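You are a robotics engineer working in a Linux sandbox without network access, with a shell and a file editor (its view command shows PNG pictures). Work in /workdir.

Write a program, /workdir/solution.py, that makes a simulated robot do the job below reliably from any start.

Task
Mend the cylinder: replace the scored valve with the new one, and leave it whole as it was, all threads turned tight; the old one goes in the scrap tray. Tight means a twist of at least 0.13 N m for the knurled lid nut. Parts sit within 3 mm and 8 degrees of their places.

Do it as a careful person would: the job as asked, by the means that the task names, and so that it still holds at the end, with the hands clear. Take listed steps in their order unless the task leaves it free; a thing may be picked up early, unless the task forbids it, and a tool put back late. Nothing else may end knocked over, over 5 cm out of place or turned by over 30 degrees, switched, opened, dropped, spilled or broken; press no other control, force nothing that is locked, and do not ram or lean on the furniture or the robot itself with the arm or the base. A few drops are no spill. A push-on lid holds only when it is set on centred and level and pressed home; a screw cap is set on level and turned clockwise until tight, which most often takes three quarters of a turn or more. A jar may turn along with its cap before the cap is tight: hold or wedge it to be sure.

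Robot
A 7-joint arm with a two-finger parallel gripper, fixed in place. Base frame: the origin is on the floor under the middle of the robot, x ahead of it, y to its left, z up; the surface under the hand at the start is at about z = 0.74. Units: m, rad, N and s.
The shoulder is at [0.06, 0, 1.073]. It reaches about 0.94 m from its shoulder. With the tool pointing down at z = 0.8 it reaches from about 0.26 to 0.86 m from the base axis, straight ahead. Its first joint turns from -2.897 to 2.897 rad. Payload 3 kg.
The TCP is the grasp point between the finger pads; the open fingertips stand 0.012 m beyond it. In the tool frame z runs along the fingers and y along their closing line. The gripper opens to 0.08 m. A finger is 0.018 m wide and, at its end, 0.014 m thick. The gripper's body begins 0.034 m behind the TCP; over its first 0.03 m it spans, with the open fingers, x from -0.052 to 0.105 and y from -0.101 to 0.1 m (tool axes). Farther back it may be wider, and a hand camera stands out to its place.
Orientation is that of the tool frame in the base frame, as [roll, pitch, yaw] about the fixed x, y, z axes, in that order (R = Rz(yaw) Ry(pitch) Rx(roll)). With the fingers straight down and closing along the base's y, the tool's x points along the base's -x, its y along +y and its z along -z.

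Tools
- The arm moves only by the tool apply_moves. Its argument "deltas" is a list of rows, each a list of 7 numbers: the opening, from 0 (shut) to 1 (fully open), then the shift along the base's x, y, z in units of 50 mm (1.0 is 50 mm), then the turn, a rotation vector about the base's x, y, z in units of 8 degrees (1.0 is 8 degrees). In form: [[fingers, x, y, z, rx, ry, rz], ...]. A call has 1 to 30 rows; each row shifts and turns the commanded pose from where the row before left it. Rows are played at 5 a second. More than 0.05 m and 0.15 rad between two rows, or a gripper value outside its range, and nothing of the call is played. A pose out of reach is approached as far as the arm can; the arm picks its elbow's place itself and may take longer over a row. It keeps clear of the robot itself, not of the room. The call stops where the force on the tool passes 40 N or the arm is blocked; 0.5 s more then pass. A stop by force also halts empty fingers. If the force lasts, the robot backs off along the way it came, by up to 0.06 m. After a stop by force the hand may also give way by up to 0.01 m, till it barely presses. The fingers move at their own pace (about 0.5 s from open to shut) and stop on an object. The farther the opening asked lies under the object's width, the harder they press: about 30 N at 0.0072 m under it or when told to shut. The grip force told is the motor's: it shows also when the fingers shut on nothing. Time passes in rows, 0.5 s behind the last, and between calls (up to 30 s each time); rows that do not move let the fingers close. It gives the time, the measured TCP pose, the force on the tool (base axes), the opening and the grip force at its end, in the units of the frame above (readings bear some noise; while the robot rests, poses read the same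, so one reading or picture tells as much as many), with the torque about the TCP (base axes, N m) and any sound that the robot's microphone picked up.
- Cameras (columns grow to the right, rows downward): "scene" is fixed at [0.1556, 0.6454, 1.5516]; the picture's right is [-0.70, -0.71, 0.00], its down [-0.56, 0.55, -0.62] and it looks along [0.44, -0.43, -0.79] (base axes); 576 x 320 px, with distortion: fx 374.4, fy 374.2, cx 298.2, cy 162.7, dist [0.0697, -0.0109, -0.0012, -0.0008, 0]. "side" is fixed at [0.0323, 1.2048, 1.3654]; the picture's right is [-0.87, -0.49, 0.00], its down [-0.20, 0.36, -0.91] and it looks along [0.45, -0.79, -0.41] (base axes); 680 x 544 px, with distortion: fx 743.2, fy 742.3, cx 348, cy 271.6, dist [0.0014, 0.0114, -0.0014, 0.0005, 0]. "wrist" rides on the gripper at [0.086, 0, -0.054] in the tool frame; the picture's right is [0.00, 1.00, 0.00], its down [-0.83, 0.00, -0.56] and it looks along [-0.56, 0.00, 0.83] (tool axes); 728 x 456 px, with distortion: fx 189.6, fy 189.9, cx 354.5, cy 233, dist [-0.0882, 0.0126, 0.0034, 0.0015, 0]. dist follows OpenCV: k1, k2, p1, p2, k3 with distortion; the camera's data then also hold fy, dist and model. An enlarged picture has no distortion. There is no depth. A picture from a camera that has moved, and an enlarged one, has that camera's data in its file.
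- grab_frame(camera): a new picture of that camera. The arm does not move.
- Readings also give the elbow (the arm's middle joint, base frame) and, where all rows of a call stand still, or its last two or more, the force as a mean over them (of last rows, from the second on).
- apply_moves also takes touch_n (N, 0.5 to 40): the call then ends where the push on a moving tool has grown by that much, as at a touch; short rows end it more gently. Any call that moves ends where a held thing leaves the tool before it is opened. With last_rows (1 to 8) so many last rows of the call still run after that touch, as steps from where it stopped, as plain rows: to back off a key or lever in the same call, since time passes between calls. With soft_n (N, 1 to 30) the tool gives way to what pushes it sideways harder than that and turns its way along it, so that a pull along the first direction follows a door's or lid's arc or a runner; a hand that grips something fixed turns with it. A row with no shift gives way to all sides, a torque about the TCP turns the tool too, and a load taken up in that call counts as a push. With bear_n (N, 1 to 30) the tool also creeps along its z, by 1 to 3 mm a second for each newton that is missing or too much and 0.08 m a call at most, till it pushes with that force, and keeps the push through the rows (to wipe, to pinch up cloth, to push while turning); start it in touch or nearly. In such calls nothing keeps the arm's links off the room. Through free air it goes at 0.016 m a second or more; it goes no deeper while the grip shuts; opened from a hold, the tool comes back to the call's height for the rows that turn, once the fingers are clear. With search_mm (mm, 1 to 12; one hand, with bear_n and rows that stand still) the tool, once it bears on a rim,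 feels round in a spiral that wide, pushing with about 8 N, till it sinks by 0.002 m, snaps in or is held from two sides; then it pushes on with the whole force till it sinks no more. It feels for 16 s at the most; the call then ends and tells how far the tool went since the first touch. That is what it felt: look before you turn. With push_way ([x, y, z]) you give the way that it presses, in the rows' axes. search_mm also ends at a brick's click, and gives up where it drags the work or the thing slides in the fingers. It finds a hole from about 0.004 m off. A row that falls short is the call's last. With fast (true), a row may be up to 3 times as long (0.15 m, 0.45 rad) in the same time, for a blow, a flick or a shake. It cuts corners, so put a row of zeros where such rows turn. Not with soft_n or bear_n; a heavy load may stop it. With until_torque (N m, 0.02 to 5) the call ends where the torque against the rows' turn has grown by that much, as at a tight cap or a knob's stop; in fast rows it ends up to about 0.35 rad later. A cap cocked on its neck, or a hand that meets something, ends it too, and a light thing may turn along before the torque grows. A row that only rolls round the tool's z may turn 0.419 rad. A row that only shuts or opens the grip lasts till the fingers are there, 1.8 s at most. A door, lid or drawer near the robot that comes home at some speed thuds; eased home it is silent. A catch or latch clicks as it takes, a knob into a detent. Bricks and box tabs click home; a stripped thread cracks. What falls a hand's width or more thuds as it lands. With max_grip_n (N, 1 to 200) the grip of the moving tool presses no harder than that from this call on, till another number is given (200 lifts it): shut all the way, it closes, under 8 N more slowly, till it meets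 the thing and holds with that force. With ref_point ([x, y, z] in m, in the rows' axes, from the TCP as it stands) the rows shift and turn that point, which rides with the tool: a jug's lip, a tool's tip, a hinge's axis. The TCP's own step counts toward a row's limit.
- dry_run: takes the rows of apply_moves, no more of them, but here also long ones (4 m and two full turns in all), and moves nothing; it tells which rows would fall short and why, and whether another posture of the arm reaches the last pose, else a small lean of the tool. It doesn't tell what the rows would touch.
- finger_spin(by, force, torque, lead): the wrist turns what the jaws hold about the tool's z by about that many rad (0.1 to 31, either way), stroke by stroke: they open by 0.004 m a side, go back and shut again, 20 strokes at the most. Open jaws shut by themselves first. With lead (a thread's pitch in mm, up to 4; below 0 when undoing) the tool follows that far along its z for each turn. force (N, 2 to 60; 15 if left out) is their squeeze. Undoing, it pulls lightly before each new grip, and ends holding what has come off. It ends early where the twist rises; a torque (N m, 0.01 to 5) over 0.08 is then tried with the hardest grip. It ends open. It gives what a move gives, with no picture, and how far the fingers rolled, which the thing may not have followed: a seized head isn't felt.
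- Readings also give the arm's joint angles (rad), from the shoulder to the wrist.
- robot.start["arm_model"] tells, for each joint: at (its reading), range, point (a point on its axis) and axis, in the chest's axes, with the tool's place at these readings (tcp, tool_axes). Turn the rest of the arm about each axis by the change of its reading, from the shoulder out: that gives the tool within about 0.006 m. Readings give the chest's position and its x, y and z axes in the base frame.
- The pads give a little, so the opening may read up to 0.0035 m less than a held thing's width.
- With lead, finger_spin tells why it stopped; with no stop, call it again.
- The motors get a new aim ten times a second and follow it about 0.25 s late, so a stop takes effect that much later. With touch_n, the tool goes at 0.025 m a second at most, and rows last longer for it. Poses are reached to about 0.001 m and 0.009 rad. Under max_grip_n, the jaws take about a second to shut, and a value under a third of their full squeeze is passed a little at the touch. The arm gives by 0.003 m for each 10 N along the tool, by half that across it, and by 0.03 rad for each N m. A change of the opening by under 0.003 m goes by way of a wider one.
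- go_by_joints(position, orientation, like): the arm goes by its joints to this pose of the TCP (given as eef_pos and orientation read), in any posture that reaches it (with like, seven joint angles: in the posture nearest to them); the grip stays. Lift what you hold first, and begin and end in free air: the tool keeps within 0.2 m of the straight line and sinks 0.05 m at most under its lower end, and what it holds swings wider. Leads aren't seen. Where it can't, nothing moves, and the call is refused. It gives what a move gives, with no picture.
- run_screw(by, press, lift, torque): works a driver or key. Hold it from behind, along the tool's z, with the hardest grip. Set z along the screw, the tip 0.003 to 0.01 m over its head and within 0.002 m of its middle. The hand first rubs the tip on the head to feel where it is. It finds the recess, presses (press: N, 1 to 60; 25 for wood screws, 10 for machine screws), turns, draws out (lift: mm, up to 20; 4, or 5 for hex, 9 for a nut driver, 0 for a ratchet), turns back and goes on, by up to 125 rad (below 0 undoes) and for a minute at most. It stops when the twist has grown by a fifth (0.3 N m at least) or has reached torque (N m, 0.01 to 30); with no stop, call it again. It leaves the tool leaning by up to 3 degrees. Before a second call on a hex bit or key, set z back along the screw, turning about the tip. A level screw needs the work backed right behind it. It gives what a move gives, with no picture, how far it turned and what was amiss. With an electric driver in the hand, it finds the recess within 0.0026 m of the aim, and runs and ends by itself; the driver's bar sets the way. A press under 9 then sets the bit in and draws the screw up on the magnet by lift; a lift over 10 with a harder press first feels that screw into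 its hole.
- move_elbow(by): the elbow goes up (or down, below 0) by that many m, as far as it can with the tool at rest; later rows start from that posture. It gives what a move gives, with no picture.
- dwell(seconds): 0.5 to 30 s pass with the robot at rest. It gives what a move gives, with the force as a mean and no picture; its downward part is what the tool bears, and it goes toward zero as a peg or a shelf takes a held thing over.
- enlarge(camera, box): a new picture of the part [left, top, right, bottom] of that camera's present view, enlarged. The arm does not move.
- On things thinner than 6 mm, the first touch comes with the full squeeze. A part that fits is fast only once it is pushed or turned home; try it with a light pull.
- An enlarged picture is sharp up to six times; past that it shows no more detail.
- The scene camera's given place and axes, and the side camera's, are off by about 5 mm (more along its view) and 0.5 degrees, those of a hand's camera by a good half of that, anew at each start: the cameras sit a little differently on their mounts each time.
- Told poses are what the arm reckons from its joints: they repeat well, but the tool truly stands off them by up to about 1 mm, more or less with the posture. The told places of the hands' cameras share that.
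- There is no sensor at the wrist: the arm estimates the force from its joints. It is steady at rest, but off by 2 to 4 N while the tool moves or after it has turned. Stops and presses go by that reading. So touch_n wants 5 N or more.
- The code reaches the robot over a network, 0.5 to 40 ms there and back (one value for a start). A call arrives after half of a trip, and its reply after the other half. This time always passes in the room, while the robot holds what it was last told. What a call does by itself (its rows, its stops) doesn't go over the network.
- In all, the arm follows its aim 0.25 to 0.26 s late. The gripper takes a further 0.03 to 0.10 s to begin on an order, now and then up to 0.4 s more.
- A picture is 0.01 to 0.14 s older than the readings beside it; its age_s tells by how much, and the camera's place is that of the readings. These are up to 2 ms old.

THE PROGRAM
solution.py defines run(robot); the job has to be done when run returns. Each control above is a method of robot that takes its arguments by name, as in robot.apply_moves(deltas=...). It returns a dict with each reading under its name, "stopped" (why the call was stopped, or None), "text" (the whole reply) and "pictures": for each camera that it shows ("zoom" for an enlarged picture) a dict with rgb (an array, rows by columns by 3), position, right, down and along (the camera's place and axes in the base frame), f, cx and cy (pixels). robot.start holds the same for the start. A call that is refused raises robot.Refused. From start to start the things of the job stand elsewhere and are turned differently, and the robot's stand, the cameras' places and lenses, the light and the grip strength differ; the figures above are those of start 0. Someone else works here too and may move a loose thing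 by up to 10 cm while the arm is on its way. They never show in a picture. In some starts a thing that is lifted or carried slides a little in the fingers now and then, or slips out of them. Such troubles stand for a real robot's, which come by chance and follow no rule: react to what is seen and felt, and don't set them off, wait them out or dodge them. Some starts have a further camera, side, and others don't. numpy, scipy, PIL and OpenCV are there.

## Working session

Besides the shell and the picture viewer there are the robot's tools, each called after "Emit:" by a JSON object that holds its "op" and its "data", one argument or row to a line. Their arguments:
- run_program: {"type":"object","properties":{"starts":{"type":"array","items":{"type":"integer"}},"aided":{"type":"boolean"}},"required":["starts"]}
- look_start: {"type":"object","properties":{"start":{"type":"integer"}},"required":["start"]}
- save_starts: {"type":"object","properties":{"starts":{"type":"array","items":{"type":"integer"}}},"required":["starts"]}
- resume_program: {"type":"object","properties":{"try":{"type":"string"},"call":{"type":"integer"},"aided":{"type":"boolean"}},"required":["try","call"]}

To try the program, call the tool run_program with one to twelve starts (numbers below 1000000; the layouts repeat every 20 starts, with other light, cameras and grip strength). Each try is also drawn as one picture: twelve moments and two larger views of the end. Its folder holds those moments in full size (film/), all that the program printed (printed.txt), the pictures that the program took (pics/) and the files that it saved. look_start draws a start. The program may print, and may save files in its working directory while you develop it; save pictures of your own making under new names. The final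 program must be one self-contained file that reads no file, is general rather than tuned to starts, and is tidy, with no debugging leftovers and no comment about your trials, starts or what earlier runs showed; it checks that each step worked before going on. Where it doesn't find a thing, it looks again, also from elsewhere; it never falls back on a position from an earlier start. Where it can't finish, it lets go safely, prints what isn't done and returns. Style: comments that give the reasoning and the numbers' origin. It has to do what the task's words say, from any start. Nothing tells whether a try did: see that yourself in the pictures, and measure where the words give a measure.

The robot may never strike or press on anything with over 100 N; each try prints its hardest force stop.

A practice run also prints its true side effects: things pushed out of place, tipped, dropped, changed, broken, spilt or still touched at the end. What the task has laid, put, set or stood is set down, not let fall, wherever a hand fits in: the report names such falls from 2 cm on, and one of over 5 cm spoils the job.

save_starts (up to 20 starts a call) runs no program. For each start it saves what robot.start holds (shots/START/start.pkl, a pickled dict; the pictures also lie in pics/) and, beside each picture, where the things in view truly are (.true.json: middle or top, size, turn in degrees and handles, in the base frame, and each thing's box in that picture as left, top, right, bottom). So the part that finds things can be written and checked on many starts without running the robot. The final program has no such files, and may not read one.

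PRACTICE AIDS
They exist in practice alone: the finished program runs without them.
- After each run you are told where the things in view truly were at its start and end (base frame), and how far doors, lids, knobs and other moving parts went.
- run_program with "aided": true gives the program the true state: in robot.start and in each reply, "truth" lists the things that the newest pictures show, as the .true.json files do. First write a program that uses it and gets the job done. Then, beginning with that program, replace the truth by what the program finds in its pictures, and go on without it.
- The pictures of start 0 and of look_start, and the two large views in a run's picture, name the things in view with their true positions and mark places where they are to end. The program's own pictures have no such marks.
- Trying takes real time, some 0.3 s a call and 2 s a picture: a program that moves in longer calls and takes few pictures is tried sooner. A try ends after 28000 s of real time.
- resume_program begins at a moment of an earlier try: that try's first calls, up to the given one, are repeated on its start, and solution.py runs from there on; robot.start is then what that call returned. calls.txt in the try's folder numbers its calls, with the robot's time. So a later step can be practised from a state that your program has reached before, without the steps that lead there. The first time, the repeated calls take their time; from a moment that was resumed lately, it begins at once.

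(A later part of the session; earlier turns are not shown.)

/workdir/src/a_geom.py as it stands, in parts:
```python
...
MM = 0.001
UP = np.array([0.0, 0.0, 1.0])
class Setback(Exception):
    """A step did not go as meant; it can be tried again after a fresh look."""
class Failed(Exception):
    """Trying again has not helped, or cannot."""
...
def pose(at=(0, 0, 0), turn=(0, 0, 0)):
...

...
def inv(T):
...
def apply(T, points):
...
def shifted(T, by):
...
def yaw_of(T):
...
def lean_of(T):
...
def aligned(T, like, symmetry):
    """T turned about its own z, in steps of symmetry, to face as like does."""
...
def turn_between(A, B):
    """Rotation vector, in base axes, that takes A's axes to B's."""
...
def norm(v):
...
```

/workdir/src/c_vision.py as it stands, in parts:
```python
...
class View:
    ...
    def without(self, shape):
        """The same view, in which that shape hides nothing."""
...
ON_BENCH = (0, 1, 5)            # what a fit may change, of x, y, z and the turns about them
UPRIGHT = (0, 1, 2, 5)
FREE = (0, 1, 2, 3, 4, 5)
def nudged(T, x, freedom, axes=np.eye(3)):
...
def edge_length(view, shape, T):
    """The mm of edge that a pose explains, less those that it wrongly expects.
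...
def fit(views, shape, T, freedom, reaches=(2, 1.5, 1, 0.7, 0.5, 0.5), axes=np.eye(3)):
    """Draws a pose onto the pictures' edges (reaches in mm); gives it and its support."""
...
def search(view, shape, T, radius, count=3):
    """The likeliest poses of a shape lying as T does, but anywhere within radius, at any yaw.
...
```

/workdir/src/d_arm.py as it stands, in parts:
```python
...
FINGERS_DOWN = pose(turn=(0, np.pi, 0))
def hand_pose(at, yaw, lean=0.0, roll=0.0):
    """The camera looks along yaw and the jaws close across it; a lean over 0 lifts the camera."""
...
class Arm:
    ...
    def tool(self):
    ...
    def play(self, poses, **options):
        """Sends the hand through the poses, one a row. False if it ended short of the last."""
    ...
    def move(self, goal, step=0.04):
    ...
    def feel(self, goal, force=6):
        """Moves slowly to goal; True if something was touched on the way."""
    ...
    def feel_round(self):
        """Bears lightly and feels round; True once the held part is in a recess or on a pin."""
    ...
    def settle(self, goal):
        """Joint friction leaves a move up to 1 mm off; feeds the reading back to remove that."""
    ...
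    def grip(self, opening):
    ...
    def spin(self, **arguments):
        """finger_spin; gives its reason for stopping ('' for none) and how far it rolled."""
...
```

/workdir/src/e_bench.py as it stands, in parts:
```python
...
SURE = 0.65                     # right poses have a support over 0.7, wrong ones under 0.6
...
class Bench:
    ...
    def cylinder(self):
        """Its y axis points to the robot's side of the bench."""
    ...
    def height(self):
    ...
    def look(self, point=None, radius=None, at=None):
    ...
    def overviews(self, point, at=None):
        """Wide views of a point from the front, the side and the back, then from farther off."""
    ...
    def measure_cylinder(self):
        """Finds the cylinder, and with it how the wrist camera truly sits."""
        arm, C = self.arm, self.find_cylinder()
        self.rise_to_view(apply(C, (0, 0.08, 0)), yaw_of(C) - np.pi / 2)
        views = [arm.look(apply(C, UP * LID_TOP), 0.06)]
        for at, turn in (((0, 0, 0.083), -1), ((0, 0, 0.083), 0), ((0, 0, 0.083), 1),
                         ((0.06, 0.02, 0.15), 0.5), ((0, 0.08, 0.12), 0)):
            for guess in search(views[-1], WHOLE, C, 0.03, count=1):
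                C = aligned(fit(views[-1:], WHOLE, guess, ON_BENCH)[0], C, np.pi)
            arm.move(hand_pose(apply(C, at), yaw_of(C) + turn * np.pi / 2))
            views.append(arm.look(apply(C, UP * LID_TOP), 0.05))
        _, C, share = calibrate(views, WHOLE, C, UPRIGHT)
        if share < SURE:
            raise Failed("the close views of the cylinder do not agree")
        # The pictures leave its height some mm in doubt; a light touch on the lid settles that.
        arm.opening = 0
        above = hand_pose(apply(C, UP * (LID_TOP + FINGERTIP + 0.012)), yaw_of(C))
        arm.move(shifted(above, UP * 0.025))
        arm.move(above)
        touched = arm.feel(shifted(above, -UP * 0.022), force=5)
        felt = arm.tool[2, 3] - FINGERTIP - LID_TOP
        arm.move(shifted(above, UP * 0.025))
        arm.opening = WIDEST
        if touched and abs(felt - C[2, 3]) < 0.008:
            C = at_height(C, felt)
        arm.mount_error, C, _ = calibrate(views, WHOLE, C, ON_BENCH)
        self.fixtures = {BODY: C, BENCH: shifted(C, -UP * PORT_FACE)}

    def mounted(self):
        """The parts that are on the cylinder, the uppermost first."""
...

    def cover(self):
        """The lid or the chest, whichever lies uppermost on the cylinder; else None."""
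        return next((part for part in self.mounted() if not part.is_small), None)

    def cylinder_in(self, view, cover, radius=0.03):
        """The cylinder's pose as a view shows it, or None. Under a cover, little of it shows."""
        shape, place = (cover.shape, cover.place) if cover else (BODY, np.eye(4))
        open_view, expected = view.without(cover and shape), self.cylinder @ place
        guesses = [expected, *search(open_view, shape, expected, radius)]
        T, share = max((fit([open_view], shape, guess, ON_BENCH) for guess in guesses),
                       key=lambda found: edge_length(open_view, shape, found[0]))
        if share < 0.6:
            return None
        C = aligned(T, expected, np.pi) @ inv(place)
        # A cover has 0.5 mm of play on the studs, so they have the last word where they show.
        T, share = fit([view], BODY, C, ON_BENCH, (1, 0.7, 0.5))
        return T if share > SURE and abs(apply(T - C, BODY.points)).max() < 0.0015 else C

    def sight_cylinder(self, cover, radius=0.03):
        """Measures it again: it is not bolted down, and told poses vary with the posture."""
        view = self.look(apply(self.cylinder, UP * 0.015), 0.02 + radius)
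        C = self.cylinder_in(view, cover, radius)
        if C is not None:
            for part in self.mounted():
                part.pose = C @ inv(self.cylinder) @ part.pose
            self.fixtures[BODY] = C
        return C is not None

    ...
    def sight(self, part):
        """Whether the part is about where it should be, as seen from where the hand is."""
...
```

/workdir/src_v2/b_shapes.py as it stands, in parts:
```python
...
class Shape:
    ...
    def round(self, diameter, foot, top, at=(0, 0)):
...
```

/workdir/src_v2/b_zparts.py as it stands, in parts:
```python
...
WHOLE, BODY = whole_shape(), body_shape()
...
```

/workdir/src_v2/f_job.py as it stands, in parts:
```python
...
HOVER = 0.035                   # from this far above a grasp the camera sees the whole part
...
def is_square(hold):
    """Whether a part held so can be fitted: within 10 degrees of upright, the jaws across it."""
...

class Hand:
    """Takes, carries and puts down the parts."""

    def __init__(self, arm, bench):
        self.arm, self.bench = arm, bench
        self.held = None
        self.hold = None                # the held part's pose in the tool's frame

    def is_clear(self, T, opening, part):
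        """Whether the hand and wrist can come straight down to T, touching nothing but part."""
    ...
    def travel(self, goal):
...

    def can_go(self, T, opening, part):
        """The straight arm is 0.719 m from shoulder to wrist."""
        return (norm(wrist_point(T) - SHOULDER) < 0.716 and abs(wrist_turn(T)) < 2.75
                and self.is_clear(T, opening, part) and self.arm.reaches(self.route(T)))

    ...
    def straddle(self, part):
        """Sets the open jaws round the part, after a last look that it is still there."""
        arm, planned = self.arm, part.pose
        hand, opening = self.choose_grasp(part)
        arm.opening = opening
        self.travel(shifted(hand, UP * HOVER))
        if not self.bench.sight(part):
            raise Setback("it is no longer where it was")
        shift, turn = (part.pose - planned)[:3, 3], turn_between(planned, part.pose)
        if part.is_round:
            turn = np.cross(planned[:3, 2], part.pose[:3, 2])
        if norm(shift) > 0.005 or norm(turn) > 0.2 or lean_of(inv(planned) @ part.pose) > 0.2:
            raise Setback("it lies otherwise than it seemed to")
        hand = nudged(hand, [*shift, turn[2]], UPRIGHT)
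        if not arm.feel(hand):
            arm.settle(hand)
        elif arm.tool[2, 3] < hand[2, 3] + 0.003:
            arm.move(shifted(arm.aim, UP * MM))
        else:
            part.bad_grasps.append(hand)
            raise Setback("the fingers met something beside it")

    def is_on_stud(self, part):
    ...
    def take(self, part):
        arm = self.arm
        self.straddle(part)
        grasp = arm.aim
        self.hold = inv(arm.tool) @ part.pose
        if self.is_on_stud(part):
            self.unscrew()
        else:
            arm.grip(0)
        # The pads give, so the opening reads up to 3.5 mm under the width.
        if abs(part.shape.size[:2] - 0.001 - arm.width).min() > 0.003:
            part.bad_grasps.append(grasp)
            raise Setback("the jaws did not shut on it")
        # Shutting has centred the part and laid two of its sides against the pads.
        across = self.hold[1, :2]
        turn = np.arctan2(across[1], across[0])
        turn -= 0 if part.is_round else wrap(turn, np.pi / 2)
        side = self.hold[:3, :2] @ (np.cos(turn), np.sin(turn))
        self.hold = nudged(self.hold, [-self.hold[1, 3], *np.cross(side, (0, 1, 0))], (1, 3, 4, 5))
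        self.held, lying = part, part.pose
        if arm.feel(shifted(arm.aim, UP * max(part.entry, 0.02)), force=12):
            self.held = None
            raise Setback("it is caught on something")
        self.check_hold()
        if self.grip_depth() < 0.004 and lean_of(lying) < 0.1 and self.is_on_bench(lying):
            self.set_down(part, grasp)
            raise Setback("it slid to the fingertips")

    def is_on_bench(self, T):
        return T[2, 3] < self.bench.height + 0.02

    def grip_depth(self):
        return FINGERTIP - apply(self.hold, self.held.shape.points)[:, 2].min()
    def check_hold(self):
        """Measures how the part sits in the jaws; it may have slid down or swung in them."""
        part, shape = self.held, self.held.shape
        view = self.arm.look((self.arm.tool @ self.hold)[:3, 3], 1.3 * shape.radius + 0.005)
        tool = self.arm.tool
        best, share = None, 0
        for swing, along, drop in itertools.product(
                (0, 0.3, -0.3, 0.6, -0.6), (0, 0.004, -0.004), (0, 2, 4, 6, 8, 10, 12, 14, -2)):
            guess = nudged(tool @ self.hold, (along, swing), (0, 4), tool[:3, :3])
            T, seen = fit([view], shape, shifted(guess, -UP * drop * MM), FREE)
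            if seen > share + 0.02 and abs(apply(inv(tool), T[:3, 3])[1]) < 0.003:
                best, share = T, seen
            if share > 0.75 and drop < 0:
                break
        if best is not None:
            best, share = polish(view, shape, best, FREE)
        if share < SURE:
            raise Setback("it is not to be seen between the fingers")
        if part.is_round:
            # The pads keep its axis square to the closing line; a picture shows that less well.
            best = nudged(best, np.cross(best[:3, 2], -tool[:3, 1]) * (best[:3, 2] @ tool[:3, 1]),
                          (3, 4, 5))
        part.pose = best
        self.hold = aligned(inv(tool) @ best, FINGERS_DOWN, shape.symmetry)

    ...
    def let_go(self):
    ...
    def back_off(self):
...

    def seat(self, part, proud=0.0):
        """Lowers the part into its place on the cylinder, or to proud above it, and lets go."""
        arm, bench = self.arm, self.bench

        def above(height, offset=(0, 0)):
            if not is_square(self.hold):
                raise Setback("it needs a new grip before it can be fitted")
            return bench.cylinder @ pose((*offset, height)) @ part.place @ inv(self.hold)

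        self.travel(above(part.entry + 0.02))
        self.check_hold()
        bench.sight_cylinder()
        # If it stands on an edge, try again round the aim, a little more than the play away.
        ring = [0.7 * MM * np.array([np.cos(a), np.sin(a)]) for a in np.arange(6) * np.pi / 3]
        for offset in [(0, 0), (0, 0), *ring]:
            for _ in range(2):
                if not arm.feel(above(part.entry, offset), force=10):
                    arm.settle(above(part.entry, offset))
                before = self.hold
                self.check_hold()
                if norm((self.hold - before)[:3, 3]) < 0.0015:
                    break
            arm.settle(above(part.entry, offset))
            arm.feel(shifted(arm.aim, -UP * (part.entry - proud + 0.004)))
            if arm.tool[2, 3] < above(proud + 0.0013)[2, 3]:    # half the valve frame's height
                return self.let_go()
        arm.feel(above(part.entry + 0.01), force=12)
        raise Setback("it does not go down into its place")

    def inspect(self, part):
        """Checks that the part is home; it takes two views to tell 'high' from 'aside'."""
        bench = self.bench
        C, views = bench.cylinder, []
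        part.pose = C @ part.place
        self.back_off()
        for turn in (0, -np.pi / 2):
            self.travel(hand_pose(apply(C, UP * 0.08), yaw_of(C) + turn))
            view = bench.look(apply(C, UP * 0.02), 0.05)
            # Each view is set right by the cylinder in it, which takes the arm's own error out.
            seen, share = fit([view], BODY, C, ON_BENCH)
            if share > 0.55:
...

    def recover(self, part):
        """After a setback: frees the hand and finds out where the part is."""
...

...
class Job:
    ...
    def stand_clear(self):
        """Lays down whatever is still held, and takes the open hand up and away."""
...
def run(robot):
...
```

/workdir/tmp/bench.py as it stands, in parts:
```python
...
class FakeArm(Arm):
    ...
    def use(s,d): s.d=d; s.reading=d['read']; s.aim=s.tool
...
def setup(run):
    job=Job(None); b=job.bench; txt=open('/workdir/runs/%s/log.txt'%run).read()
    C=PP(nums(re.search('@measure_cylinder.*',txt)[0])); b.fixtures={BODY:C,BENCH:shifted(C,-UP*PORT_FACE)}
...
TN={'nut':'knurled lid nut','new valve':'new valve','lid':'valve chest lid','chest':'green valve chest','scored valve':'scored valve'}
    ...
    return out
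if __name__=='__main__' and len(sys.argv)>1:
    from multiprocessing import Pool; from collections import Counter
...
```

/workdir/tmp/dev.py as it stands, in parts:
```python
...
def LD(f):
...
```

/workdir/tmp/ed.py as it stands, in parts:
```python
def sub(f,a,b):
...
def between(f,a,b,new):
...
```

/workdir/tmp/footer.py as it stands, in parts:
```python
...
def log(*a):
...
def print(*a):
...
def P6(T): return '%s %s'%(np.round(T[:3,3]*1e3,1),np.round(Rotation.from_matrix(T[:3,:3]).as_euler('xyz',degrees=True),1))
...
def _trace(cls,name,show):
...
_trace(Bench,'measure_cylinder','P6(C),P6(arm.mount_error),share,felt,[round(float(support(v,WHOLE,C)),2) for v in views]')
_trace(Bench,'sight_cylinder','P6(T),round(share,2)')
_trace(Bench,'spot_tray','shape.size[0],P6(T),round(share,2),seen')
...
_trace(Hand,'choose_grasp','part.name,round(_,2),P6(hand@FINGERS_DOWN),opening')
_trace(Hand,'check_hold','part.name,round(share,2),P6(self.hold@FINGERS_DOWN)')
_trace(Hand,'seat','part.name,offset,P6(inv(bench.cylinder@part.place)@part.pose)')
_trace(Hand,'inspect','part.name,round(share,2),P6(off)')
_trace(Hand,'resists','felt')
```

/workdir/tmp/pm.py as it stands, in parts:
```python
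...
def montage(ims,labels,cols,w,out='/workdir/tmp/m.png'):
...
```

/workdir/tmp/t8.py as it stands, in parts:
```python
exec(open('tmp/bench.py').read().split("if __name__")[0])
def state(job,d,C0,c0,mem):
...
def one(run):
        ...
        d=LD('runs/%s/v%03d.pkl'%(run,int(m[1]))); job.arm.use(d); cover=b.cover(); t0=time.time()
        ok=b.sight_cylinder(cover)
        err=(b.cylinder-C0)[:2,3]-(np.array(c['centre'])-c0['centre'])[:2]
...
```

```bash
cd /workdir && cat > tmp/t.py <<'E'
exec(open('tmp/ed.py').read())
f='src/f_job.py'
sub('src/e_bench.py','''    def sight_cylinder(self, cover, radius=0.03):
        """Measures it again: it is not bolted down, and told poses vary with the posture."""
        view = self.look(apply(self.cylinder, UP * 0.015), 0.02 + radius)
        C = self.cylinder_in(view, cover, radius)
''','''    def sight_cylinder(self, radius=0.03):
        """Measures it again: it is not bolted down, and told poses vary with the posture."""
        view = self.look(apply(self.cylinder, UP * 0.015), 0.02 + radius)
        C = self.cylinder_in(view, self.cover(), radius)
''')
sub('src/e_bench.py','def cylinder_in(self, view, cover, radius=0.03)','def cylinder_in(self, view, cover, radius)')
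sub('tmp/t8.py','b.sight_cylinder(cover)','b.sight_cylinder()')
sub(f,'''    def can_go(self''','''    def visit_cylinder(self, goal):
        """Goes to a pose over the cylinder and measures it from there; follows it if it is gone."""
        bench = self.bench
        local = inv(bench.cylinder) @ goal
        self.travel(goal)
        if not bench.sight_cylinder():
            if not any(bench.sight_cylinder(0.12) for _ in bench.overviews(bench.cylinder[:3, 3])):
                raise Failed("the cylinder is not to be seen")
            self.travel(bench.cylinder @ local)
            bench.sight_cylinder()

    def can_go(self''')
sub(f,'''        self.travel(shifted(hand, UP * HOVER))
        if not self.bench.sight(part):''','''        go = self.visit_cylinder if self.is_on_stud(part) else self.travel
        go(shifted(hand, UP * HOVER))
        if not self.bench.sight(part):''')
between(f,'        tool = self.arm.tool\n        best, share = None, 0','        if share < SURE:\n            raise Setback("it is not to be seen between','''        tool = self.arm.tool
        axes = tool[:3, :3]

        def best_fit(freedom, swings=(0,), alongs=(0,)):
            best = None, 0
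            drops = (0, 0.6, -0.6, -2, *range(2, 15, 2))
            for swing, along, drop in itertools.product(swings, alongs, drops):
                guess = nudged(tool @ self.hold, (along, swing), (0, 4), axes)
                T, seen = fit([view], shape, shifted(guess, -UP * drop * MM), freedom, axes=axes)
                if seen > best[1] + 0.01 and abs(apply(inv(tool), T[:3, 3])[1]) < 0.003:
                    best = T, seen
            return best

        # Along the line of sight a free fit is 1 to 2 mm unsure, so a plain slide is believed
        # unless the free fit is clearly the better one.
        slid, free = best_fit((1, 2, 5)), best_fit(FREE)
        if max(slid[1], free[1]) < 0.75:
            free = best_fit(FREE, (0, 0.3, -0.3, 0.6, -0.6), (0, 0.004, -0.004))
        best, share = free if free[1] > slid[1] + 0.045 else slid
''')
between(f,'    def seat(self','    def recover(','''    def seat(self, part, proud=0.0):
        """Lowers the part into its place on the cylinder, or to proud above it, and lets go."""
        arm, bench = self.arm, self.bench

        def above(height, offset=(0, 0)):
            if not (self.lay_flat and is_square(self.hold)):
                raise Setback("it needs a new grip before it can be fitted")
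            return bench.cylinder @ pose((*offset, height)) @ part.place @ inv(self.hold)

        def is_within(height):
            return arm.tool[2, 3] < above(proud + height)[2, 3]

        self.visit_cylinder(above(part.entry + 0.02))
        self.check_hold()
        # If it stands on an edge, try again round the aim, a little more than the play away.
        ring = [MM * np.array([np.cos(a), np.sin(a)]) for a in np.radians([0, 180, 90, 270])]
        for offset in [(0, 0), (0, 0), *ring]:
            for _ in range(2):
                arm.feel(above(part.entry, offset), force=10)
                before = self.hold
                self.check_hold()
                if norm((self.hold - before)[:3, 3]) < 0.0015:
                    break
            arm.settle(above(part.entry, offset))
            arm.feel(shifted(arm.aim, -UP * (part.entry - proud + 0.004)))
            # The lowest edge to stand on is the valve's frame, 2.5 mm high. Bearing on one
            # stud would twist a big part out of the jaws, so only small ones feel their way.
            if is_within(0.0008) or (not part.is_small or arm.feel_round()) and is_within(0.002):
                return self.let_go()
        arm.feel(above(part.entry + 0.01), force=12)
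        raise Setback("it does not go down into its place")

    def inspect(self, part):
        """Checks that the part is home; it takes two views to tell 'high' from 'aside'."""
        bench = self.bench
        C, views = bench.cylinder, []
        part.pose = C @ part.place
        self.back_off()
        for turn in (0, -np.pi / 2):
            self.travel(hand_pose(apply(C, UP * 0.08), yaw_of(C) + turn))
            view = bench.look(apply(C, UP * 0.02), 0.05)
            # Each view is set right by the cylinder in it, which takes the arm's own error out.
            seen = bench.cylinder_in(view, bench.cover() if part.is_small else None, 0.01)
            if seen is not None:
                view.camera = C @ inv(seen) @ view.camera
            views.append(view.without(part.shape))
        if not is_home(views, part):
            raise Setback("it does not sit in its place")

''')
sub(f,'''class Hand:''','''def is_home(views, part):
    """Whether the views show the part at its pose, rather than high or propped on an edge.

    Parts that are home measure within 1 mm and 2.7 degrees; a valve with one side on
    its frame leans by 6 degrees. A nut cannot lean on its stud.
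    """
    starts = [part.pose @ pose((x, y, z), (y * 60, -x * 60, 0)) for x, y, z in itertools.product(
        (0, 0.0015, -0.0015), (0, 0.0015, -0.0015), (0, 0.002, 0.004))]
    T, share = max((fit(views, part.shape, start, FREE) for start in starts), key=by_support)
    off = inv(part.pose) @ aligned(T, part.pose, part.shape.symmetry)
    return (share > 0.55 and norm(off[:2, 3]) < 0.002 and abs(off[2, 3]) < 0.0015
            and norm(turn_between(np.eye(4), off)) < np.radians(4))


class Hand:''')
sub(f,'''        self.hold = None                # the held part's pose in the tool's frame
''','''        self.hold = None                # the held part's pose in the tool's frame
        self.lay_flat = False           # whether it was gripped lying flat on bench or tray
''')
sub(f,'''        self.held, lying = part, part.pose
''','''        self.held = part
        self.lay_flat = lean_of(part.pose) < 0.1 and part.pose[2, 3] < self.bench.height + 0.02
''')
sub(f,'''and lean_of(lying) < 0.1 and self.is_on_bench(lying):''','''and self.lay_flat:''')
sub(f,'''    def is_on_bench(self, T):
        return T[2, 3] < self.bench.height + 0.02

''','')
E
python tmp/t.py
cat > tmp/t9.py <<'E'
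__name__='x'
exec(open('tmp/t8.py').read())
def insp(run):
    job,txt=setup(run); b=job.bench; mem={}; out=[]; pair=[]
    C=b.cylinder
    for m in re.finditer(r'#(\d+) PIC (\S*)\n(?:.*TRUE.*\n)*(?:@inspect ([a-z ]*) )?',txt):
        d=L('runs/%s/v%03d.pkl'%(run,int(m[1]))); state(job,d,None,None,mem)
        if 'inspect' not in m[2]: last=d; continue
        pair.append(int(m[1]))
        if not m[3]: continue
        part={'nut':min(job.nuts,key=lambda p:norm((C@p.place)[:2,3]-last['read']['eef_pos'][:2])),'lid':job.lid,'chest':job.chest,'new valve':job.new}[m[3]]
        part.pose=C@part.place; views=[]; reg=''
        for n in pair[-2:]:
            d=LD('runs/%s/v%03d.pkl'%(run,n)); job.arm.use(d); view=b.look()
            seen=b.cylinder_in(view,b.cover() if part.is_small else None,.01); reg+='-+'[seen is not None]
            if seen is not None: view.camera=C@inv(seen)@view.camera
            views.append(view.without(part.shape))
        t=min(tr(d,TN[m[3]]),key=lambda t:norm((TT(t)-part.pose)[:2,3])); o=[]
        for tilt,fr in ((60,FREE),(0,UPRIGHT)):
            starts=[part.pose@pose((x,y,z),(y*tilt,-x*tilt,0)) for x,y,z in itertools.product((0,.0015,-.0015),(0,.0015,-.0015),(0,.002,.004))]
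            T,s=max((fit(views,part.shape,S,fr) for S in starts),key=by_support); off=inv(part.pose)@aligned(T,part.pose,part.shape.symmetry)
            o+=[s,norm(off[:2,3])*1e3,off[2,3]*1e3,np.degrees(lean_of(off))]
        out.append((m[3],t['tilt']>2,run[9:],n,reg,t['centre'][2],np.array(o)))
    return out
R=sum(map(insp,[f.split('/')[-1] for f in sorted(glob.glob('runs/'+sys.argv[1]))]),[])
for key in sorted({r[:2] for r in R}):
    v=np.array([r[-1] for r in R if r[:2]==key]); print(key,len(v),' '.join(r[4] for r in R if r[:2]==key)); print(np.percentile(v,[0,50,100],axis=0))
for r in R:
    if r[1] or r[-1][0]<.7 or r[-1][3]>3: print(*r)
E
python tmp/t9.py '013_*'
```

```text
('chest', False) 11 ++ ++ ++ ++ ++ ++ ++ ++ ++ ++ ++
[[ 0.8   0.08 -0.62  0.05  0.74  0.08 -0.66  0.  ]
 [ 0.9   0.35 -0.54  0.37  0.89  0.42 -0.54  0.  ]
 [ 0.94  0.59 -0.09  1.96  0.95  0.6  -0.16  0.  ]]
('lid', False) 11 ++ ++ ++ ++ ++ ++ ++ ++ ++ ++ -+
[[ 0.67  0.23 -0.23  0.08  0.66  0.23 -0.25  0.  ]
 [ 0.92  0.39  0.05  0.29  0.92  0.41  0.04  0.  ]
 [ 0.95  1.19  1.04  1.43  0.95  2.14  0.8   0.  ]]
('new valve', False) 10 ++ ++ ++ ++ ++ ++ ++ ++ ++ ++
[[ 0.88  0.18 -0.3   0.81  0.86  0.19 -0.43  0.  ]
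 [ 0.91  0.42  0.06  1.65  0.88  0.42  0.15  0.  ]
 [ 0.95  0.74  0.48  4.08  0.94  0.9   0.56  0.  ]]
('new valve', True) 5 ++ ++ ++ ++ ++
[[0.85 2.13 1.06 5.88 0.72 1.22 1.7  0.  ]
 [0.86 3.29 1.11 6.06 0.77 2.31 2.11 0.  ]
 [0.89 3.84 1.4  6.74 0.78 3.09 2.18 0.  ]]
('nut', False) 24 ++ ++ ++ ++ ++ ++ ++ ++ ++ ++ ++ ++ ++ ++ ++ ++ ++ ++ ++ ++ ++ ++ ++ ++
[[ 0.56  0.16 -0.59  0.36  0.55  0.17 -0.56  0.  ]
 [ 0.81  0.5  -0.04  0.86  0.8   0.51 -0.05  0.  ]
 [ 0.89  1.98  1.97  2.35  0.86  1.84  0.59  0.  ]]
nut False 0 411 ++ 0.834 [ 0.56  1.98  1.97  2.35  0.55  1.84 -0.17  0.  ]
new valve True 19 251 ++ 0.811 [0.89 2.13 1.07 6.4  0.77 1.22 1.7  0.  ]
new valve True 19 299 ++ 0.811 [0.86 3.37 1.06 5.88 0.74 2.58 2.18 0.  ]
new valve True 19 346 ++ 0.811 [0.85 2.94 1.12 6.06 0.77 2.28 2.11 0.  ]
new valve True 19 393 ++ 0.811 [0.89 3.29 1.4  6.02 0.78 2.31 2.11 0.  ]
new valve True 19 443 ++ 0.811 [0.86 3.84 1.11 6.74 0.72 3.09 1.73 0.  ]
nut False 4 411 ++ 0.834 [ 0.69  0.19 -0.39  0.79  0.69  0.17 -0.39  0.  ]
new valve False 9 212 ++ 0.809 [0.92 0.74 0.45 4.08 0.86 0.57 0.56 0.  ]
lid False 9 318 -+ 0.824 [0.67 1.19 1.04 1.21 0.66 2.14 0.8  0.  ]
```

```bash
cd /workdir && cat > tmp/t.py <<'E'
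exec(open('tmp/bench.py').read().split("if __name__")[0])
ims=[];lb=[]
for run,n in (('013_start0',411),('013_start9',318)):
    txt=open('runs/%s/log.txt'%run).read(); ns=[int(x) for x in re.findall(r'#(\d+) PIC',txt)]; i=ns.index(n)
    for k in ns[i-1:i+1]: ims.append(LD('runs/%s/v%03d.pkl'%(run,k))['pic']['rgb']); lb.append('%s %d'%(run,k))
montage(ims,lb,2,640)
E
python tmp/t.py
```

```text
(no output)
```

View /workdir/tmp/m.png

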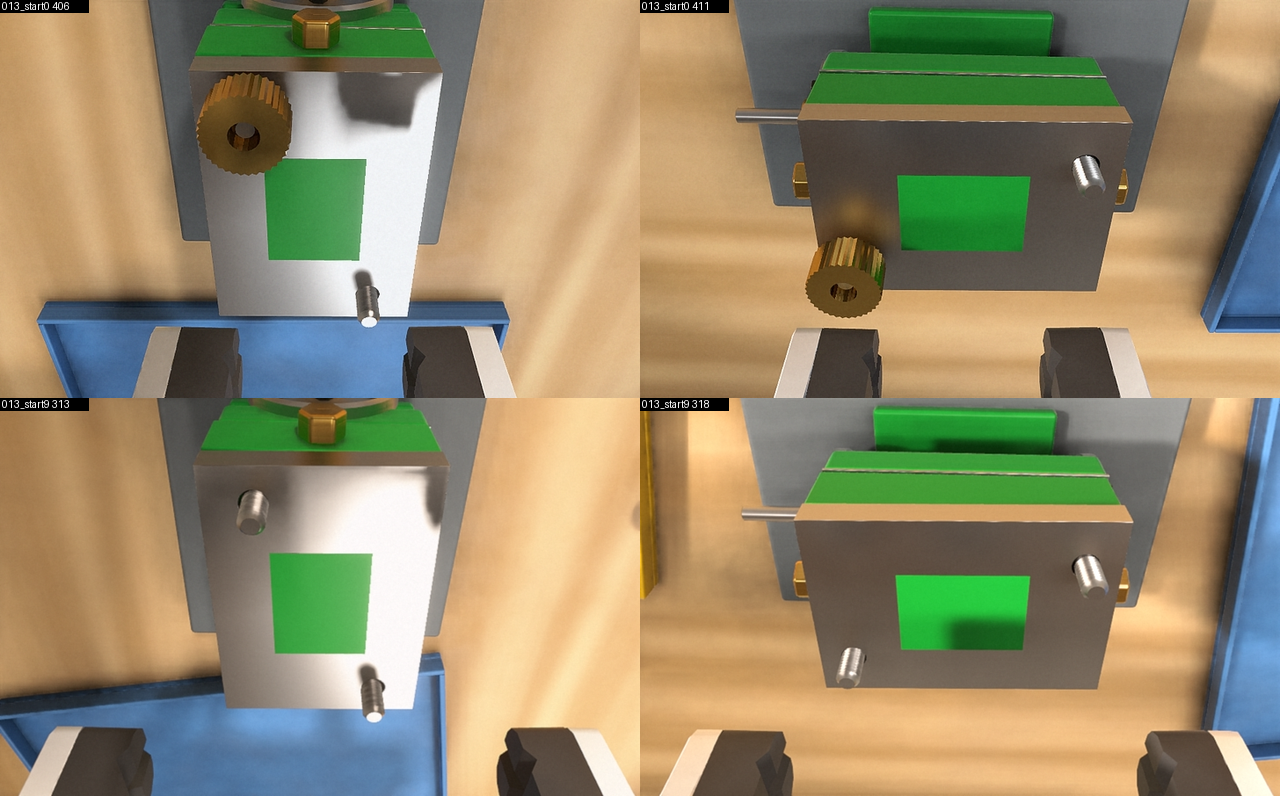

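```bash
cd /workdir && cat > tmp/t.py <<'E'
__name__='x'
exec(open('tmp/t8.py').read())
for f in sorted(glob.glob('runs/013_*')):
    run=f.split('/')[-1]; job,txt=setup(run); b=job.bench; mem={}; o=[]
    if '@inspect lid' not in txt: continue
    for m in re.finditer(r'#(\d+) PIC (\S*)\n',txt):
        d=L('runs/%s/v%03d.pkl'%(run,int(m[1]))); state(job,d,None,None,mem)
        if not re.search('sight_cyl|inspect',m[2]) or b.cover() is not job.lid or len(o)>=8: continue
        job.arm.use(LD('runs/%s/v%03d.pkl'%(run,int(m[1])))); v=b.look()
        T,s=fit([v.without(job.lid.shape)],job.lid.shape,job.lid.pose,ON_BENCH); C=T@inv(job.lid.place)
        B,s2=fit([v],BODY,C,ON_BENCH,(1,.7,.5)); r=inv(C)@B
        o.append('%s(%4.1f %4.1f %4.1f)%d'%('si'['insp' in m[2]],*r[:2,3]*1e3,np.degrees(yaw_of(r)),s2*10))
    print(run[9:].ljust(2),*o)
E
python tmp/t.py
```

```text
0  i(-0.3 -0.2 -0.8)8 i(-0.5  0.3 -0.6)8 s(-1.6  2.1  3.7)4 i( 0.1 -0.8  0.9)6 i(-0.6  0.6 -0.9)8 s(-0.4  0.0 -0.8)5 i( 0.0  0.0 -0.0)0 i( 0.5 -0.1 -0.3)9
1  i( 0.2 -0.3 -0.1)6 i( 0.2  0.2  0.2)7 s(-0.1 -0.4  0.2)6 i( 0.1 -0.1  0.1)7 i( 0.6 -0.3 -0.2)8 s( 0.2  0.3 -0.6)5 i( 0.1  0.0 -0.0)7 i(-0.0 -0.3 -0.2)9
10 i(-0.2 -0.0 -0.9)7 i(-0.4 -0.0 -0.2)7 s(-0.6  0.6  0.2)5 i(-0.3 -0.3 -0.4)5 i(-0.3 -0.2  0.3)7 s(-0.3 -0.3 -0.4)4 i( 0.0 -0.0  0.0)0 i(-0.0 -0.1 -0.0)9
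13 i(-0.2 -0.2 -0.6)8 i(-0.3 -0.1 -0.6)8 s(-0.4 -0.0 -0.6)3 i(-0.2 -0.3 -0.4)5 i(-0.5  0.2  0.2)8 s(-0.1 -0.8  0.6)6 i( 0.0  0.0 -0.0)0 i(-0.5 -0.1 -0.6)9
18 i( 0.1  0.3 -0.2)6 i( 0.2  0.2  0.2)7 s( 0.1  0.4 -0.1)7 i(-0.3  0.5 -0.4)7 i( 0.1  0.2 -0.2)8 s(-0.0  0.6 -0.5)6 i(-0.4 -0.3 -0.2)6 i(-0.3  0.1 -0.3)9
19 i(-0.1 -0.6 -0.1)7 i(-0.1  0.3 -0.3)7 s(-0.6 -0.4  0.3)5 i( 0.0 -0.0  0.1)8 i( 0.4  0.0  0.3)8 s( 0.2 -0.7 -0.4)6 i( 0.8  0.4  0.1)1 i(-0.0  0.5 -0.9)4
2  i( 0.3 -0.1 -0.3)7 i( 0.2  0.4 -0.0)8 s(-0.2  0.2 -0.7)7 i(-0.0  0.1 -0.5)8 i( 0.3  0.2  0.1)7 s( 0.2  0.3 -0.7)7 i( 0.0  0.0 -0.0)0 i(-0.0  0.3  0.2)9
3  i( 0.5  0.0  0.2)6 i( 0.6 -0.1 -0.4)8 s( 0.2  1.1  1.5)6 i( 0.6  0.5 -0.2)4 i( 0.7  0.1 -0.2)8 s(-0.0  0.5  0.2)7 i( 0.1  0.3 -0.2)8 i( 0.7  0.1 -0.2)9
4  i(-0.0  0.1  0.4)6 i( 0.3  0.2  0.8)7 s(-0.1 -0.4 -0.7)6 i(-0.2  0.6 -0.3)7 i( 0.2  0.1  0.6)9 s( 0.0  0.6 -0.2)5 i(-0.2  0.0 -0.1)5 i(-0.0  0.0 -0.0)0
6  i( 0.4 -0.3 -0.8)7 i(-0.2 -0.0  0.4)7 s( 0.2  0.1 -0.2)3 i( 0.5 -0.0 -0.8)4 i( 0.4 -0.1  0.5)6 s( 0.4 -0.1 -0.8)5 s( 0.2 -0.3 -0.4)5 s( 0.3 -0.2 -0.6)5
9  i( 0.4 -0.1 -1.0)4 i( 0.2  0.1 -0.2)7 s(-0.1  0.8  0.6)7 i(-0.1  0.1 -1.0)5 i( 0.3 -0.1 -0.9)8 s( 0.2  1.1 -2.5)3 i(-0.3 -0.2 -0.8)5 i(-0.0  0.1 -0.8)0
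```

```bash
cd /workdir && cat > tmp/t.py <<'E'
exec(open('tmp/ed.py').read())
f='src/f_job.py'
between('src/e_bench.py','    def cover(self)','    def sight_cylinder','''    def cylinder_in(self, view, radius):
        """The cylinder's pose in a view, by its uppermost wide face; None if it isn't seen."""
        covers = [(part.shape, part.place) for part in self.mounted() if not part.is_small]
        shape, place = covers[0] if covers else (BODY, np.eye(4))
        view, expected = view.without(shape), self.cylinder @ place
        guesses = [expected, *search(view, shape, expected, radius)]
        T, share = max((fit([view], shape, guess, ON_BENCH) for guess in guesses),
                       key=lambda found: edge_length(view, shape, found[0]))
        return aligned(T, expected, np.pi) @ inv(place) if share > 0.6 else None

''')
sub('src/e_bench.py','self.cylinder_in(view, self.cover(), radius)','self.cylinder_in(view, radius)')
between(f,'            # Each view is set right','                view.camera = C','''            # Where the part leaves the cylinder in view, that takes the arm's own error out.
            if part.is_small and (seen := bench.cylinder_in(view, 0.01)) is not None:
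''')
between(f,'def is_home','class Hand:','''def is_home(views, part):
    """Whether the views show the part at its pose, rather than high or propped on an edge.

    Parts that are home measure within 0.8 mm in height. A valve with one side on its
    frame leans by 6 degrees, or seems 1.7 mm high if it is taken to be upright.
    """
    starts = [part.pose @ pose(np.array(at) * MM)
              for at in itertools.product((0, 1.5, -1.5), (0, 1.5, -1.5), (0, 2, 4))]
    upright, free = (max((fit(views, part.shape, T, freedom) for T in starts), key=by_support)
                     for freedom in (UPRIGHT, FREE))
    T, share = free if free[1] > upright[1] + 0.07 else upright
    off = inv(part.pose) @ aligned(T, part.pose, part.shape.symmetry)
    return (share > 0.55 and norm(off[:2, 3]) < 0.0025 and abs(off[2, 3]) < 0.0013
            and norm(turn_between(np.eye(4), off)) < np.radians(4.5))


''')
sub('tmp/footer.py',"_trace(Hand,'inspect','part.name,round(share,2),P6(off)')","class _M: inspect=is_home\n_trace(_M,'inspect','part.name,round(share,2),P6(off),round(free[1]-upright[1],2)'); is_home=_M.inspect")
sub('tmp/footer.py',"_trace(Bench,'sight_cylinder','P6(T),round(share,2)')","_trace(Bench,'cylinder_in','P6(T),round(share,2)')")
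sub('tmp/footer.py',"P6(self.hold@FINGERS_DOWN)')","P6(self.hold@FINGERS_DOWN),round(free[1]-slid[1],2)')")
sub('tmp/t9.py',"b.cylinder_in(view,b.cover() if part.is_small else None,.01)","b.cylinder_in(view,.01) if part.is_small else None")
E
python tmp/t.py; python tmp/t9.py '013_*' | cut -c1-90
cat > tmp/twist.py <<'E'

def _run(robot):
    job=Job(robot); arm,hand,bench=job.arm,job.hand,job.bench
    bench.measure_cylinder()
    for part in (*job.nuts, job.lid, job.chest, job.old): part.pose = bench.cylinder @ part.place
    rng=np.random.default_rng(0); C=bench.cylinder
    def err(G): return [round(float(norm((G-arm.tool)[:2,3])*1e3),2),round(float(norm(turn_between(arm.tool,G))*1e3))]
    for k in range(24):
        G=hand_pose(apply(C,(*rng.uniform(-.003,.003,2),.09)),yaw_of(C)); arm.move(shifted(G,(*rng.uniform(-.001,.001,2),.02))); arm.feel(G,10); e=[err(G)]
        gp,gr=((.8,.8),(.8,0),(.5,0),(.4,.4))[k%4]
        for _ in range(5):
            arm.play([nudged(arm.aim,np.r_[gp*(G-arm.tool)[:3,3],gr*turn_between(arm.tool,G)],FREE)]); e.append(err(G))
        arm.feel(shifted(arm.aim,-UP*.004)); e.append(err(G)); log('@S',k%4,e)
    nut=job.nuts[0]; hand.straddle(nut); T0=arm.aim; G=arm.tool
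    arm.spin(by=3,force=40,torque=0.3); arm.grip(.031); arm.move(G); arm.settle(G); T0=arm.aim
    for rep in range(6):
        for kind,stroke in (('A',(.05,.1,.15,.2)),('B',(.14,.28,.42))):
            for thr,closed in ((.05,0),(.1,0),(.15,0),(.13,1),(.18,1),(.23,1),(.28,1),(.35,1)):
                arm.grip(0 if closed else .031); ok=arm.play([T0@pose(turn=UP*a) for a in stroke],until_torque=thr)
                log('@Q',kind,thr,closed,int(not ok),arm.reading['grasp_force']); arm.grip(.031); arm.move(T0)
    job.stand_clear()
E
tmp/build.sh tmp/footer.py tmp/twist.py
```

```text
('chest', False) 11 -- -- -- -- -- -- -- -- -- -- --
[[ 0.86  0.16 -0.53  0.19  0.73  0.23 -0.54  0.  ]
 [ 0.88  1.08 -0.25  0.53  0.9   0.99 -0.35  0.  ]
 [ 0.95  1.74  0.22  1.92  0.94  1.58 -0.02  0.  ]]
('lid', False) 11 -- -- -- -- -- -- -- -- -- -- --
[[ 0.89  0.29 -0.17  0.05  0.81  0.29 -0.18  0.  ]
 [ 0.92  0.96  0.18  0.46  0.92  0.96  0.08  0.  ]
 [ 0.95  1.89  0.52  1.08  0.95  1.87  0.36  0.  ]]
('new valve', False) 10 ++ ++ ++ ++ ++ ++ ++ ++ ++ ++
[[ 0.89  0.18 -0.29  0.84  0.85  0.24 -0.33  0.  ]
 [ 0.91  0.48  0.11  1.52  0.89  0.46  0.17  0.  ]
 [ 0.96  0.79  0.48  4.32  0.95  0.67  0.83  0.  ]]
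('new valve', True) 5 ++ ++ ++ ++ ++
[[0.85 2.05 1.03 5.82 0.71 1.21 1.64 0.  ]
 [0.86 3.3  1.05 5.98 0.77 2.29 1.97 0.  ]
 [0.89 3.83 1.39 6.69 0.78 3.04 2.07 0.  ]]
('nut', False) 24 ++ ++ ++ ++ ++ ++ ++ ++ ++ ++ ++ ++ ++ ++ ++ ++ ++ ++ ++ ++ ++ ++ ++ ++
[[ 0.78  0.22 -0.33  0.35  0.76  0.3  -0.38  0.  ]
 [ 0.83  0.64 -0.03  0.95  0.82  0.57 -0.05  0.  ]
 [ 0.89  0.85  0.26  1.85  0.86  0.8   0.24  0.  ]]
new valve False 1 246 ++ 0.809 [0.89 0.77 0.25 4.32 0.86 0.67 0.12 0.  ]
new valve True 19 251 ++ 0.811 [0.89 2.05 1.03 5.86 0.77 1.21 1.8  0.  ]
new valve True 19 299 ++ 0.811 [0.86 3.36 1.05 5.98 0.73 3.04 1.97 0.  ]
new valve True 19 346 ++ 0.811 [0.85 2.97 1.05 5.82 0.77 2.23 2.05 0.  ]
new valve True 19 393 ++ 0.811 [0.88 3.3  1.39 6.05 0.78 2.29 2.07 0.  ]
new valve True 19 443 ++ 0.811 [0.86 3.83 1.07 6.69 0.71 2.86 1.64 0.  ]
1622 solution.py
```

Emit:
{"op": "run_program", "data": {
  "starts": [6,9,5,0,18,1,8],
  "aided": true
}}

```text
start 6: the program ran to its end; ended at 668 s after 627 calls; force stops 0; side effects: none; picture: runs/015_start6/film.png
truly, at the start (base frame, m): new valve middle [0.68, -0.386, 0.747], turned 51.0 degrees; green valve chest middle [0.601, -0.255, 0.811], turned -135.0 degrees; valve chest lid middle [0.601, -0.255, 0.824], turned -135.0 degrees; knurled lid nut middle [0.591, -0.286, 0.834], turned -135.0 degrees; knurled lid nut middle [0.611, -0.224, 0.834], turned -135.0 degrees; scrap tray top [0.453, -0.413, 0.744], turned -156.0 degrees; scrap tray middle [0.453, -0.413, 0.746], turned -156.0 degrees
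truly, at the end (base frame, m): new valve middle [0.68, -0.386, 0.747], turned 51.0 degrees; green valve chest middle [0.601, -0.255, 0.811], turned -136.0 degrees; valve chest lid middle [0.601, -0.255, 0.824], turned -136.0 degrees; knurled lid nut middle [0.591, -0.286, 0.834], turned -164.0 degrees; knurled lid nut middle [0.611, -0.224, 0.834], turned -136.0 degrees; scrap tray top [0.453, -0.413, 0.744], turned -156.0 degrees; lagged steam cylinder middle [0.601, -0.255, 0.789], turned -136.0 degrees; scrap tray middle [0.453, -0.413, 0.746], turned -156.0 degrees; valve chest leaflet middle [0.726, -0.546, 0.873], turned -133.0 degrees; shallow blue tray middle [0.782, -0.099, 0.746], turned -135.0 degrees

start 9: the program ran to its end; ended at 660 s after 625 calls; force stops 0; side effects: none; picture: runs/015_start9/film.png
truly, at the start (base frame, m): new valve middle [0.59, 0.508, 0.751], turned 5.0 degrees; green valve chest middle [0.655, 0.295, 0.811], turned -90.0 degrees; valve chest lid middle [0.655, 0.295, 0.824], turned -90.0 degrees; knurled lid nut middle [0.67, 0.266, 0.834], turned -90.0 degrees; knurled lid nut middle [0.64, 0.324, 0.834], turned -90.0 degrees; scrap tray top [0.641, 0.111, 0.744], turned -104.0 degrees; scrap tray middle [0.641, 0.111, 0.746], turned -104.0 degrees
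truly, at the end (base frame, m): new valve middle [0.59, 0.508, 0.751], turned 5.0 degrees; green valve chest middle [0.653, 0.293, 0.811], turned -91.0 degrees; valve chest lid middle [0.653, 0.293, 0.824], turned -91.0 degrees; knurled lid nut middle [0.668, 0.264, 0.834], turned -116.0 degrees; knurled lid nut middle [0.639, 0.323, 0.834], turned -91.0 degrees; scrap tray top [0.641, 0.111, 0.744], turned -104.0 degrees; lagged steam cylinder middle [0.653, 0.293, 0.789], turned -91.0 degrees; scrap tray middle [0.641, 0.111, 0.746], turned -104.0 degrees; valve chest leaflet middle [0.976, 0.178, 0.873], turned -91.0 degrees; shallow blue tray middle [0.685, 0.53, 0.746], turned -80.0 degrees

start 5: the program ran to its end; ended at 646 s after 624 calls; force stops 0; side effects: none; picture: runs/015_start5/film.png
truly, at the start (base frame, m): new valve middle [0.524, 0.152, 0.747], turned -71.0 degrees; green valve chest middle [0.655, 0.295, 0.811], turned -90.0 degrees; valve chest lid middle [0.655, 0.295, 0.824], turned -90.0 degrees; knurled lid nut middle [0.67, 0.266, 0.834], turned -90.0 degrees; knurled lid nut middle [0.64, 0.324, 0.834], turned -90.0 degrees; scrap tray top [0.627, 0.057, 0.744], turned -85.0 degrees
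truly, at the end (base frame, m): new valve middle [0.524, 0.152, 0.747], turned -71.0 degrees; green valve chest middle [0.655, 0.294, 0.811], turned -90.0 degrees; valve chest lid middle [0.655, 0.294, 0.824], turned -90.0 degrees; knurled lid nut middle [0.67, 0.265, 0.834], turned -116.0 degrees; knurled lid nut middle [0.64, 0.323, 0.834], turned -90.0 degrees; scrap tray top [0.627, 0.057, 0.744], turned -85.0 degrees; lagged steam cylinder middle [0.655, 0.294, 0.789], turned -90.0 degrees; valve chest leaflet middle [0.939, 0.183, 0.873], turned -99.0 degrees; scrap tray middle [0.627, 0.057, 0.746], turned -85.0 degrees; shallow blue tray middle [0.665, 0.518, 0.746], turned -85.0 degrees

start 0: the program ran to its end; ended at 642 s after 627 calls; force stops 0; side effects: none; picture: runs/015_start0/film.png
truly, at the start (base frame, m): new valve middle [0.591, 0.543, 0.751], turned -131.0 degrees; green valve chest middle [0.605, 0.345, 0.811], turned -90.0 degrees; valve chest lid middle [0.605, 0.345, 0.824], turned -90.0 degrees; knurled lid nut middle [0.62, 0.316, 0.834], turned -90.0 degrees; knurled lid nut middle [0.59, 0.374, 0.834], turned -90.0 degrees; scrap tray top [0.582, 0.105, 0.744], turned -99.0 degrees; scrap tray middle [0.582, 0.105, 0.746], turned -99.0 degrees
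truly, at the end (base frame, m): new valve middle [0.591, 0.543, 0.751], turned -131.0 degrees; green valve chest middle [0.606, 0.344, 0.811], turned -90.0 degrees; valve chest lid middle [0.606, 0.344, 0.824], turned -90.0 degrees; knurled lid nut middle [0.621, 0.315, 0.834], turned -108.0 degrees; knurled lid nut middle [0.591, 0.374, 0.834], turned -90.0 degrees; scrap tray top [0.582, 0.105, 0.744], turned -99.0 degrees; lagged steam cylinder middle [0.606, 0.344, 0.789], turned -90.0 degrees; scrap tray middle [0.582, 0.105, 0.746], turned -99.0 degrees; valve chest leaflet middle [0.922, 0.235, 0.873], turned -91.0 degrees; shallow blue tray middle [0.619, 0.592, 0.746], turned -89.0 degrees

start 18: the program ran to its end; ended at 639 s after 629 calls; force stops 0; side effects: none; picture: runs/015_start18/film.png
truly, at the start (base frame, m): new valve middle [0.096, 0.715, 0.751], turned 109.0 degrees; green valve chest middle [0.29, 0.636, 0.811], turned -45.0 degrees; valve chest lid middle [0.29, 0.636, 0.824], turned -45.0 degrees; knurled lid nut middle [0.321, 0.626, 0.834], turned -45.0 degrees; knurled lid nut middle [0.259, 0.646, 0.834], turned -45.0 degrees; scrap tray top [0.468, 0.518, 0.744], turned -37.0 degrees
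truly, at the end (base frame, m): new valve middle [0.096, 0.715, 0.751], turned 109.0 degrees; green valve chest middle [0.291, 0.637, 0.811], turned -45.0 degrees; valve chest lid middle [0.291, 0.637, 0.824], turned -45.0 degrees; knurled lid nut middle [0.322, 0.627, 0.834], turned -70.0 degrees; knurled lid nut middle [0.26, 0.647, 0.834], turned -45.0 degrees; scrap tray top [0.468, 0.518, 0.744], turned -37.0 degrees; lagged steam cylinder middle [0.291, 0.637, 0.789], turned -45.0 degrees; scrap tray middle [0.468, 0.518, 0.746], turned -37.0 degrees; valve chest leaflet middle [0.576, 0.749, 0.873], turned -39.0 degrees; shallow blue tray middle [0.135, 0.809, 0.746], turned -52.0 degrees

start 1: the program ran to its end; ended at 621 s after 627 calls; force stops 0; side effects: none; picture: runs/015_start1/film.png
truly, at the start (base frame, m): new valve middle [0.619, 0.662, 0.753], turned 35.0 degrees; green valve chest middle [0.605, 0.395, 0.811], turned -90.0 degrees; valve chest lid middle [0.605, 0.395, 0.824], turned -90.0 degrees; knurled lid nut middle [0.62, 0.366, 0.834], turned -90.0 degrees; knurled lid nut middle [0.59, 0.424, 0.834], turned -90.0 degrees; scrap tray top [0.644, 0.193, 0.744], turned -91.0 degrees; scrap tray middle [0.644, 0.193, 0.746], turned -91.0 degrees
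truly, at the end (base frame, m): new valve middle [0.619, 0.662, 0.753], turned 35.0 degrees; green valve chest middle [0.605, 0.395, 0.811], turned -90.0 degrees; valve chest lid middle [0.605, 0.395, 0.824], turned -90.0 degrees; knurled lid nut middle [0.62, 0.366, 0.834], turned -113.0 degrees; knurled lid nut middle [0.59, 0.424, 0.834], turned -90.0 degrees; scrap tray top [0.644, 0.193, 0.744], turned -91.0 degrees; lagged steam cylinder middle [0.605, 0.395, 0.789], turned -90.0 degrees; scrap tray middle [0.644, 0.193, 0.746], turned -91.0 degrees; valve chest leaflet middle [0.923, 0.268, 0.873], turned -91.0 degrees; shallow blue tray middle [0.655, 0.655, 0.749], turned -90.0 degrees

start 8: the program ran to its end; ended at 641 s after 627 calls; force stops 0; side effects: none; picture: runs/015_start8/film.png
truly, at the start (base frame, m): new valve middle [0.599, 0.417, 0.747], turned -13.0 degrees; green valve chest middle [0.705, 0.345, 0.811], turned -90.0 degrees; valve chest lid middle [0.705, 0.345, 0.824], turned -90.0 degrees; knurled lid nut middle [0.72, 0.316, 0.834], turned -90.0 degrees; knurled lid nut middle [0.69, 0.374, 0.834], turned -90.0 degrees; scrap tray top [0.677, 0.137, 0.744], turned -102.0 degrees
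truly, at the end (base frame, m): new valve middle [0.599, 0.417, 0.747], turned -13.0 degrees; green valve chest middle [0.705, 0.344, 0.811], turned -90.0 degrees; valve chest lid middle [0.705, 0.344, 0.824], turned -90.0 degrees; knurled lid nut middle [0.719, 0.315, 0.834], turned -113.0 degrees; knurled lid nut middle [0.69, 0.373, 0.834], turned -90.0 degrees; scrap tray top [0.677, 0.137, 0.744], turned -102.0 degrees; lagged steam cylinder middle [0.704, 0.344, 0.789], turned -90.0 degrees; scrap tray middle [0.677, 0.137, 0.746], turned -102.0 degrees; valve chest leaflet middle [0.983, 0.198, 0.873], turned -97.0 degrees; shallow blue tray middle [0.743, 0.58, 0.749], turned -93.0 degrees
```

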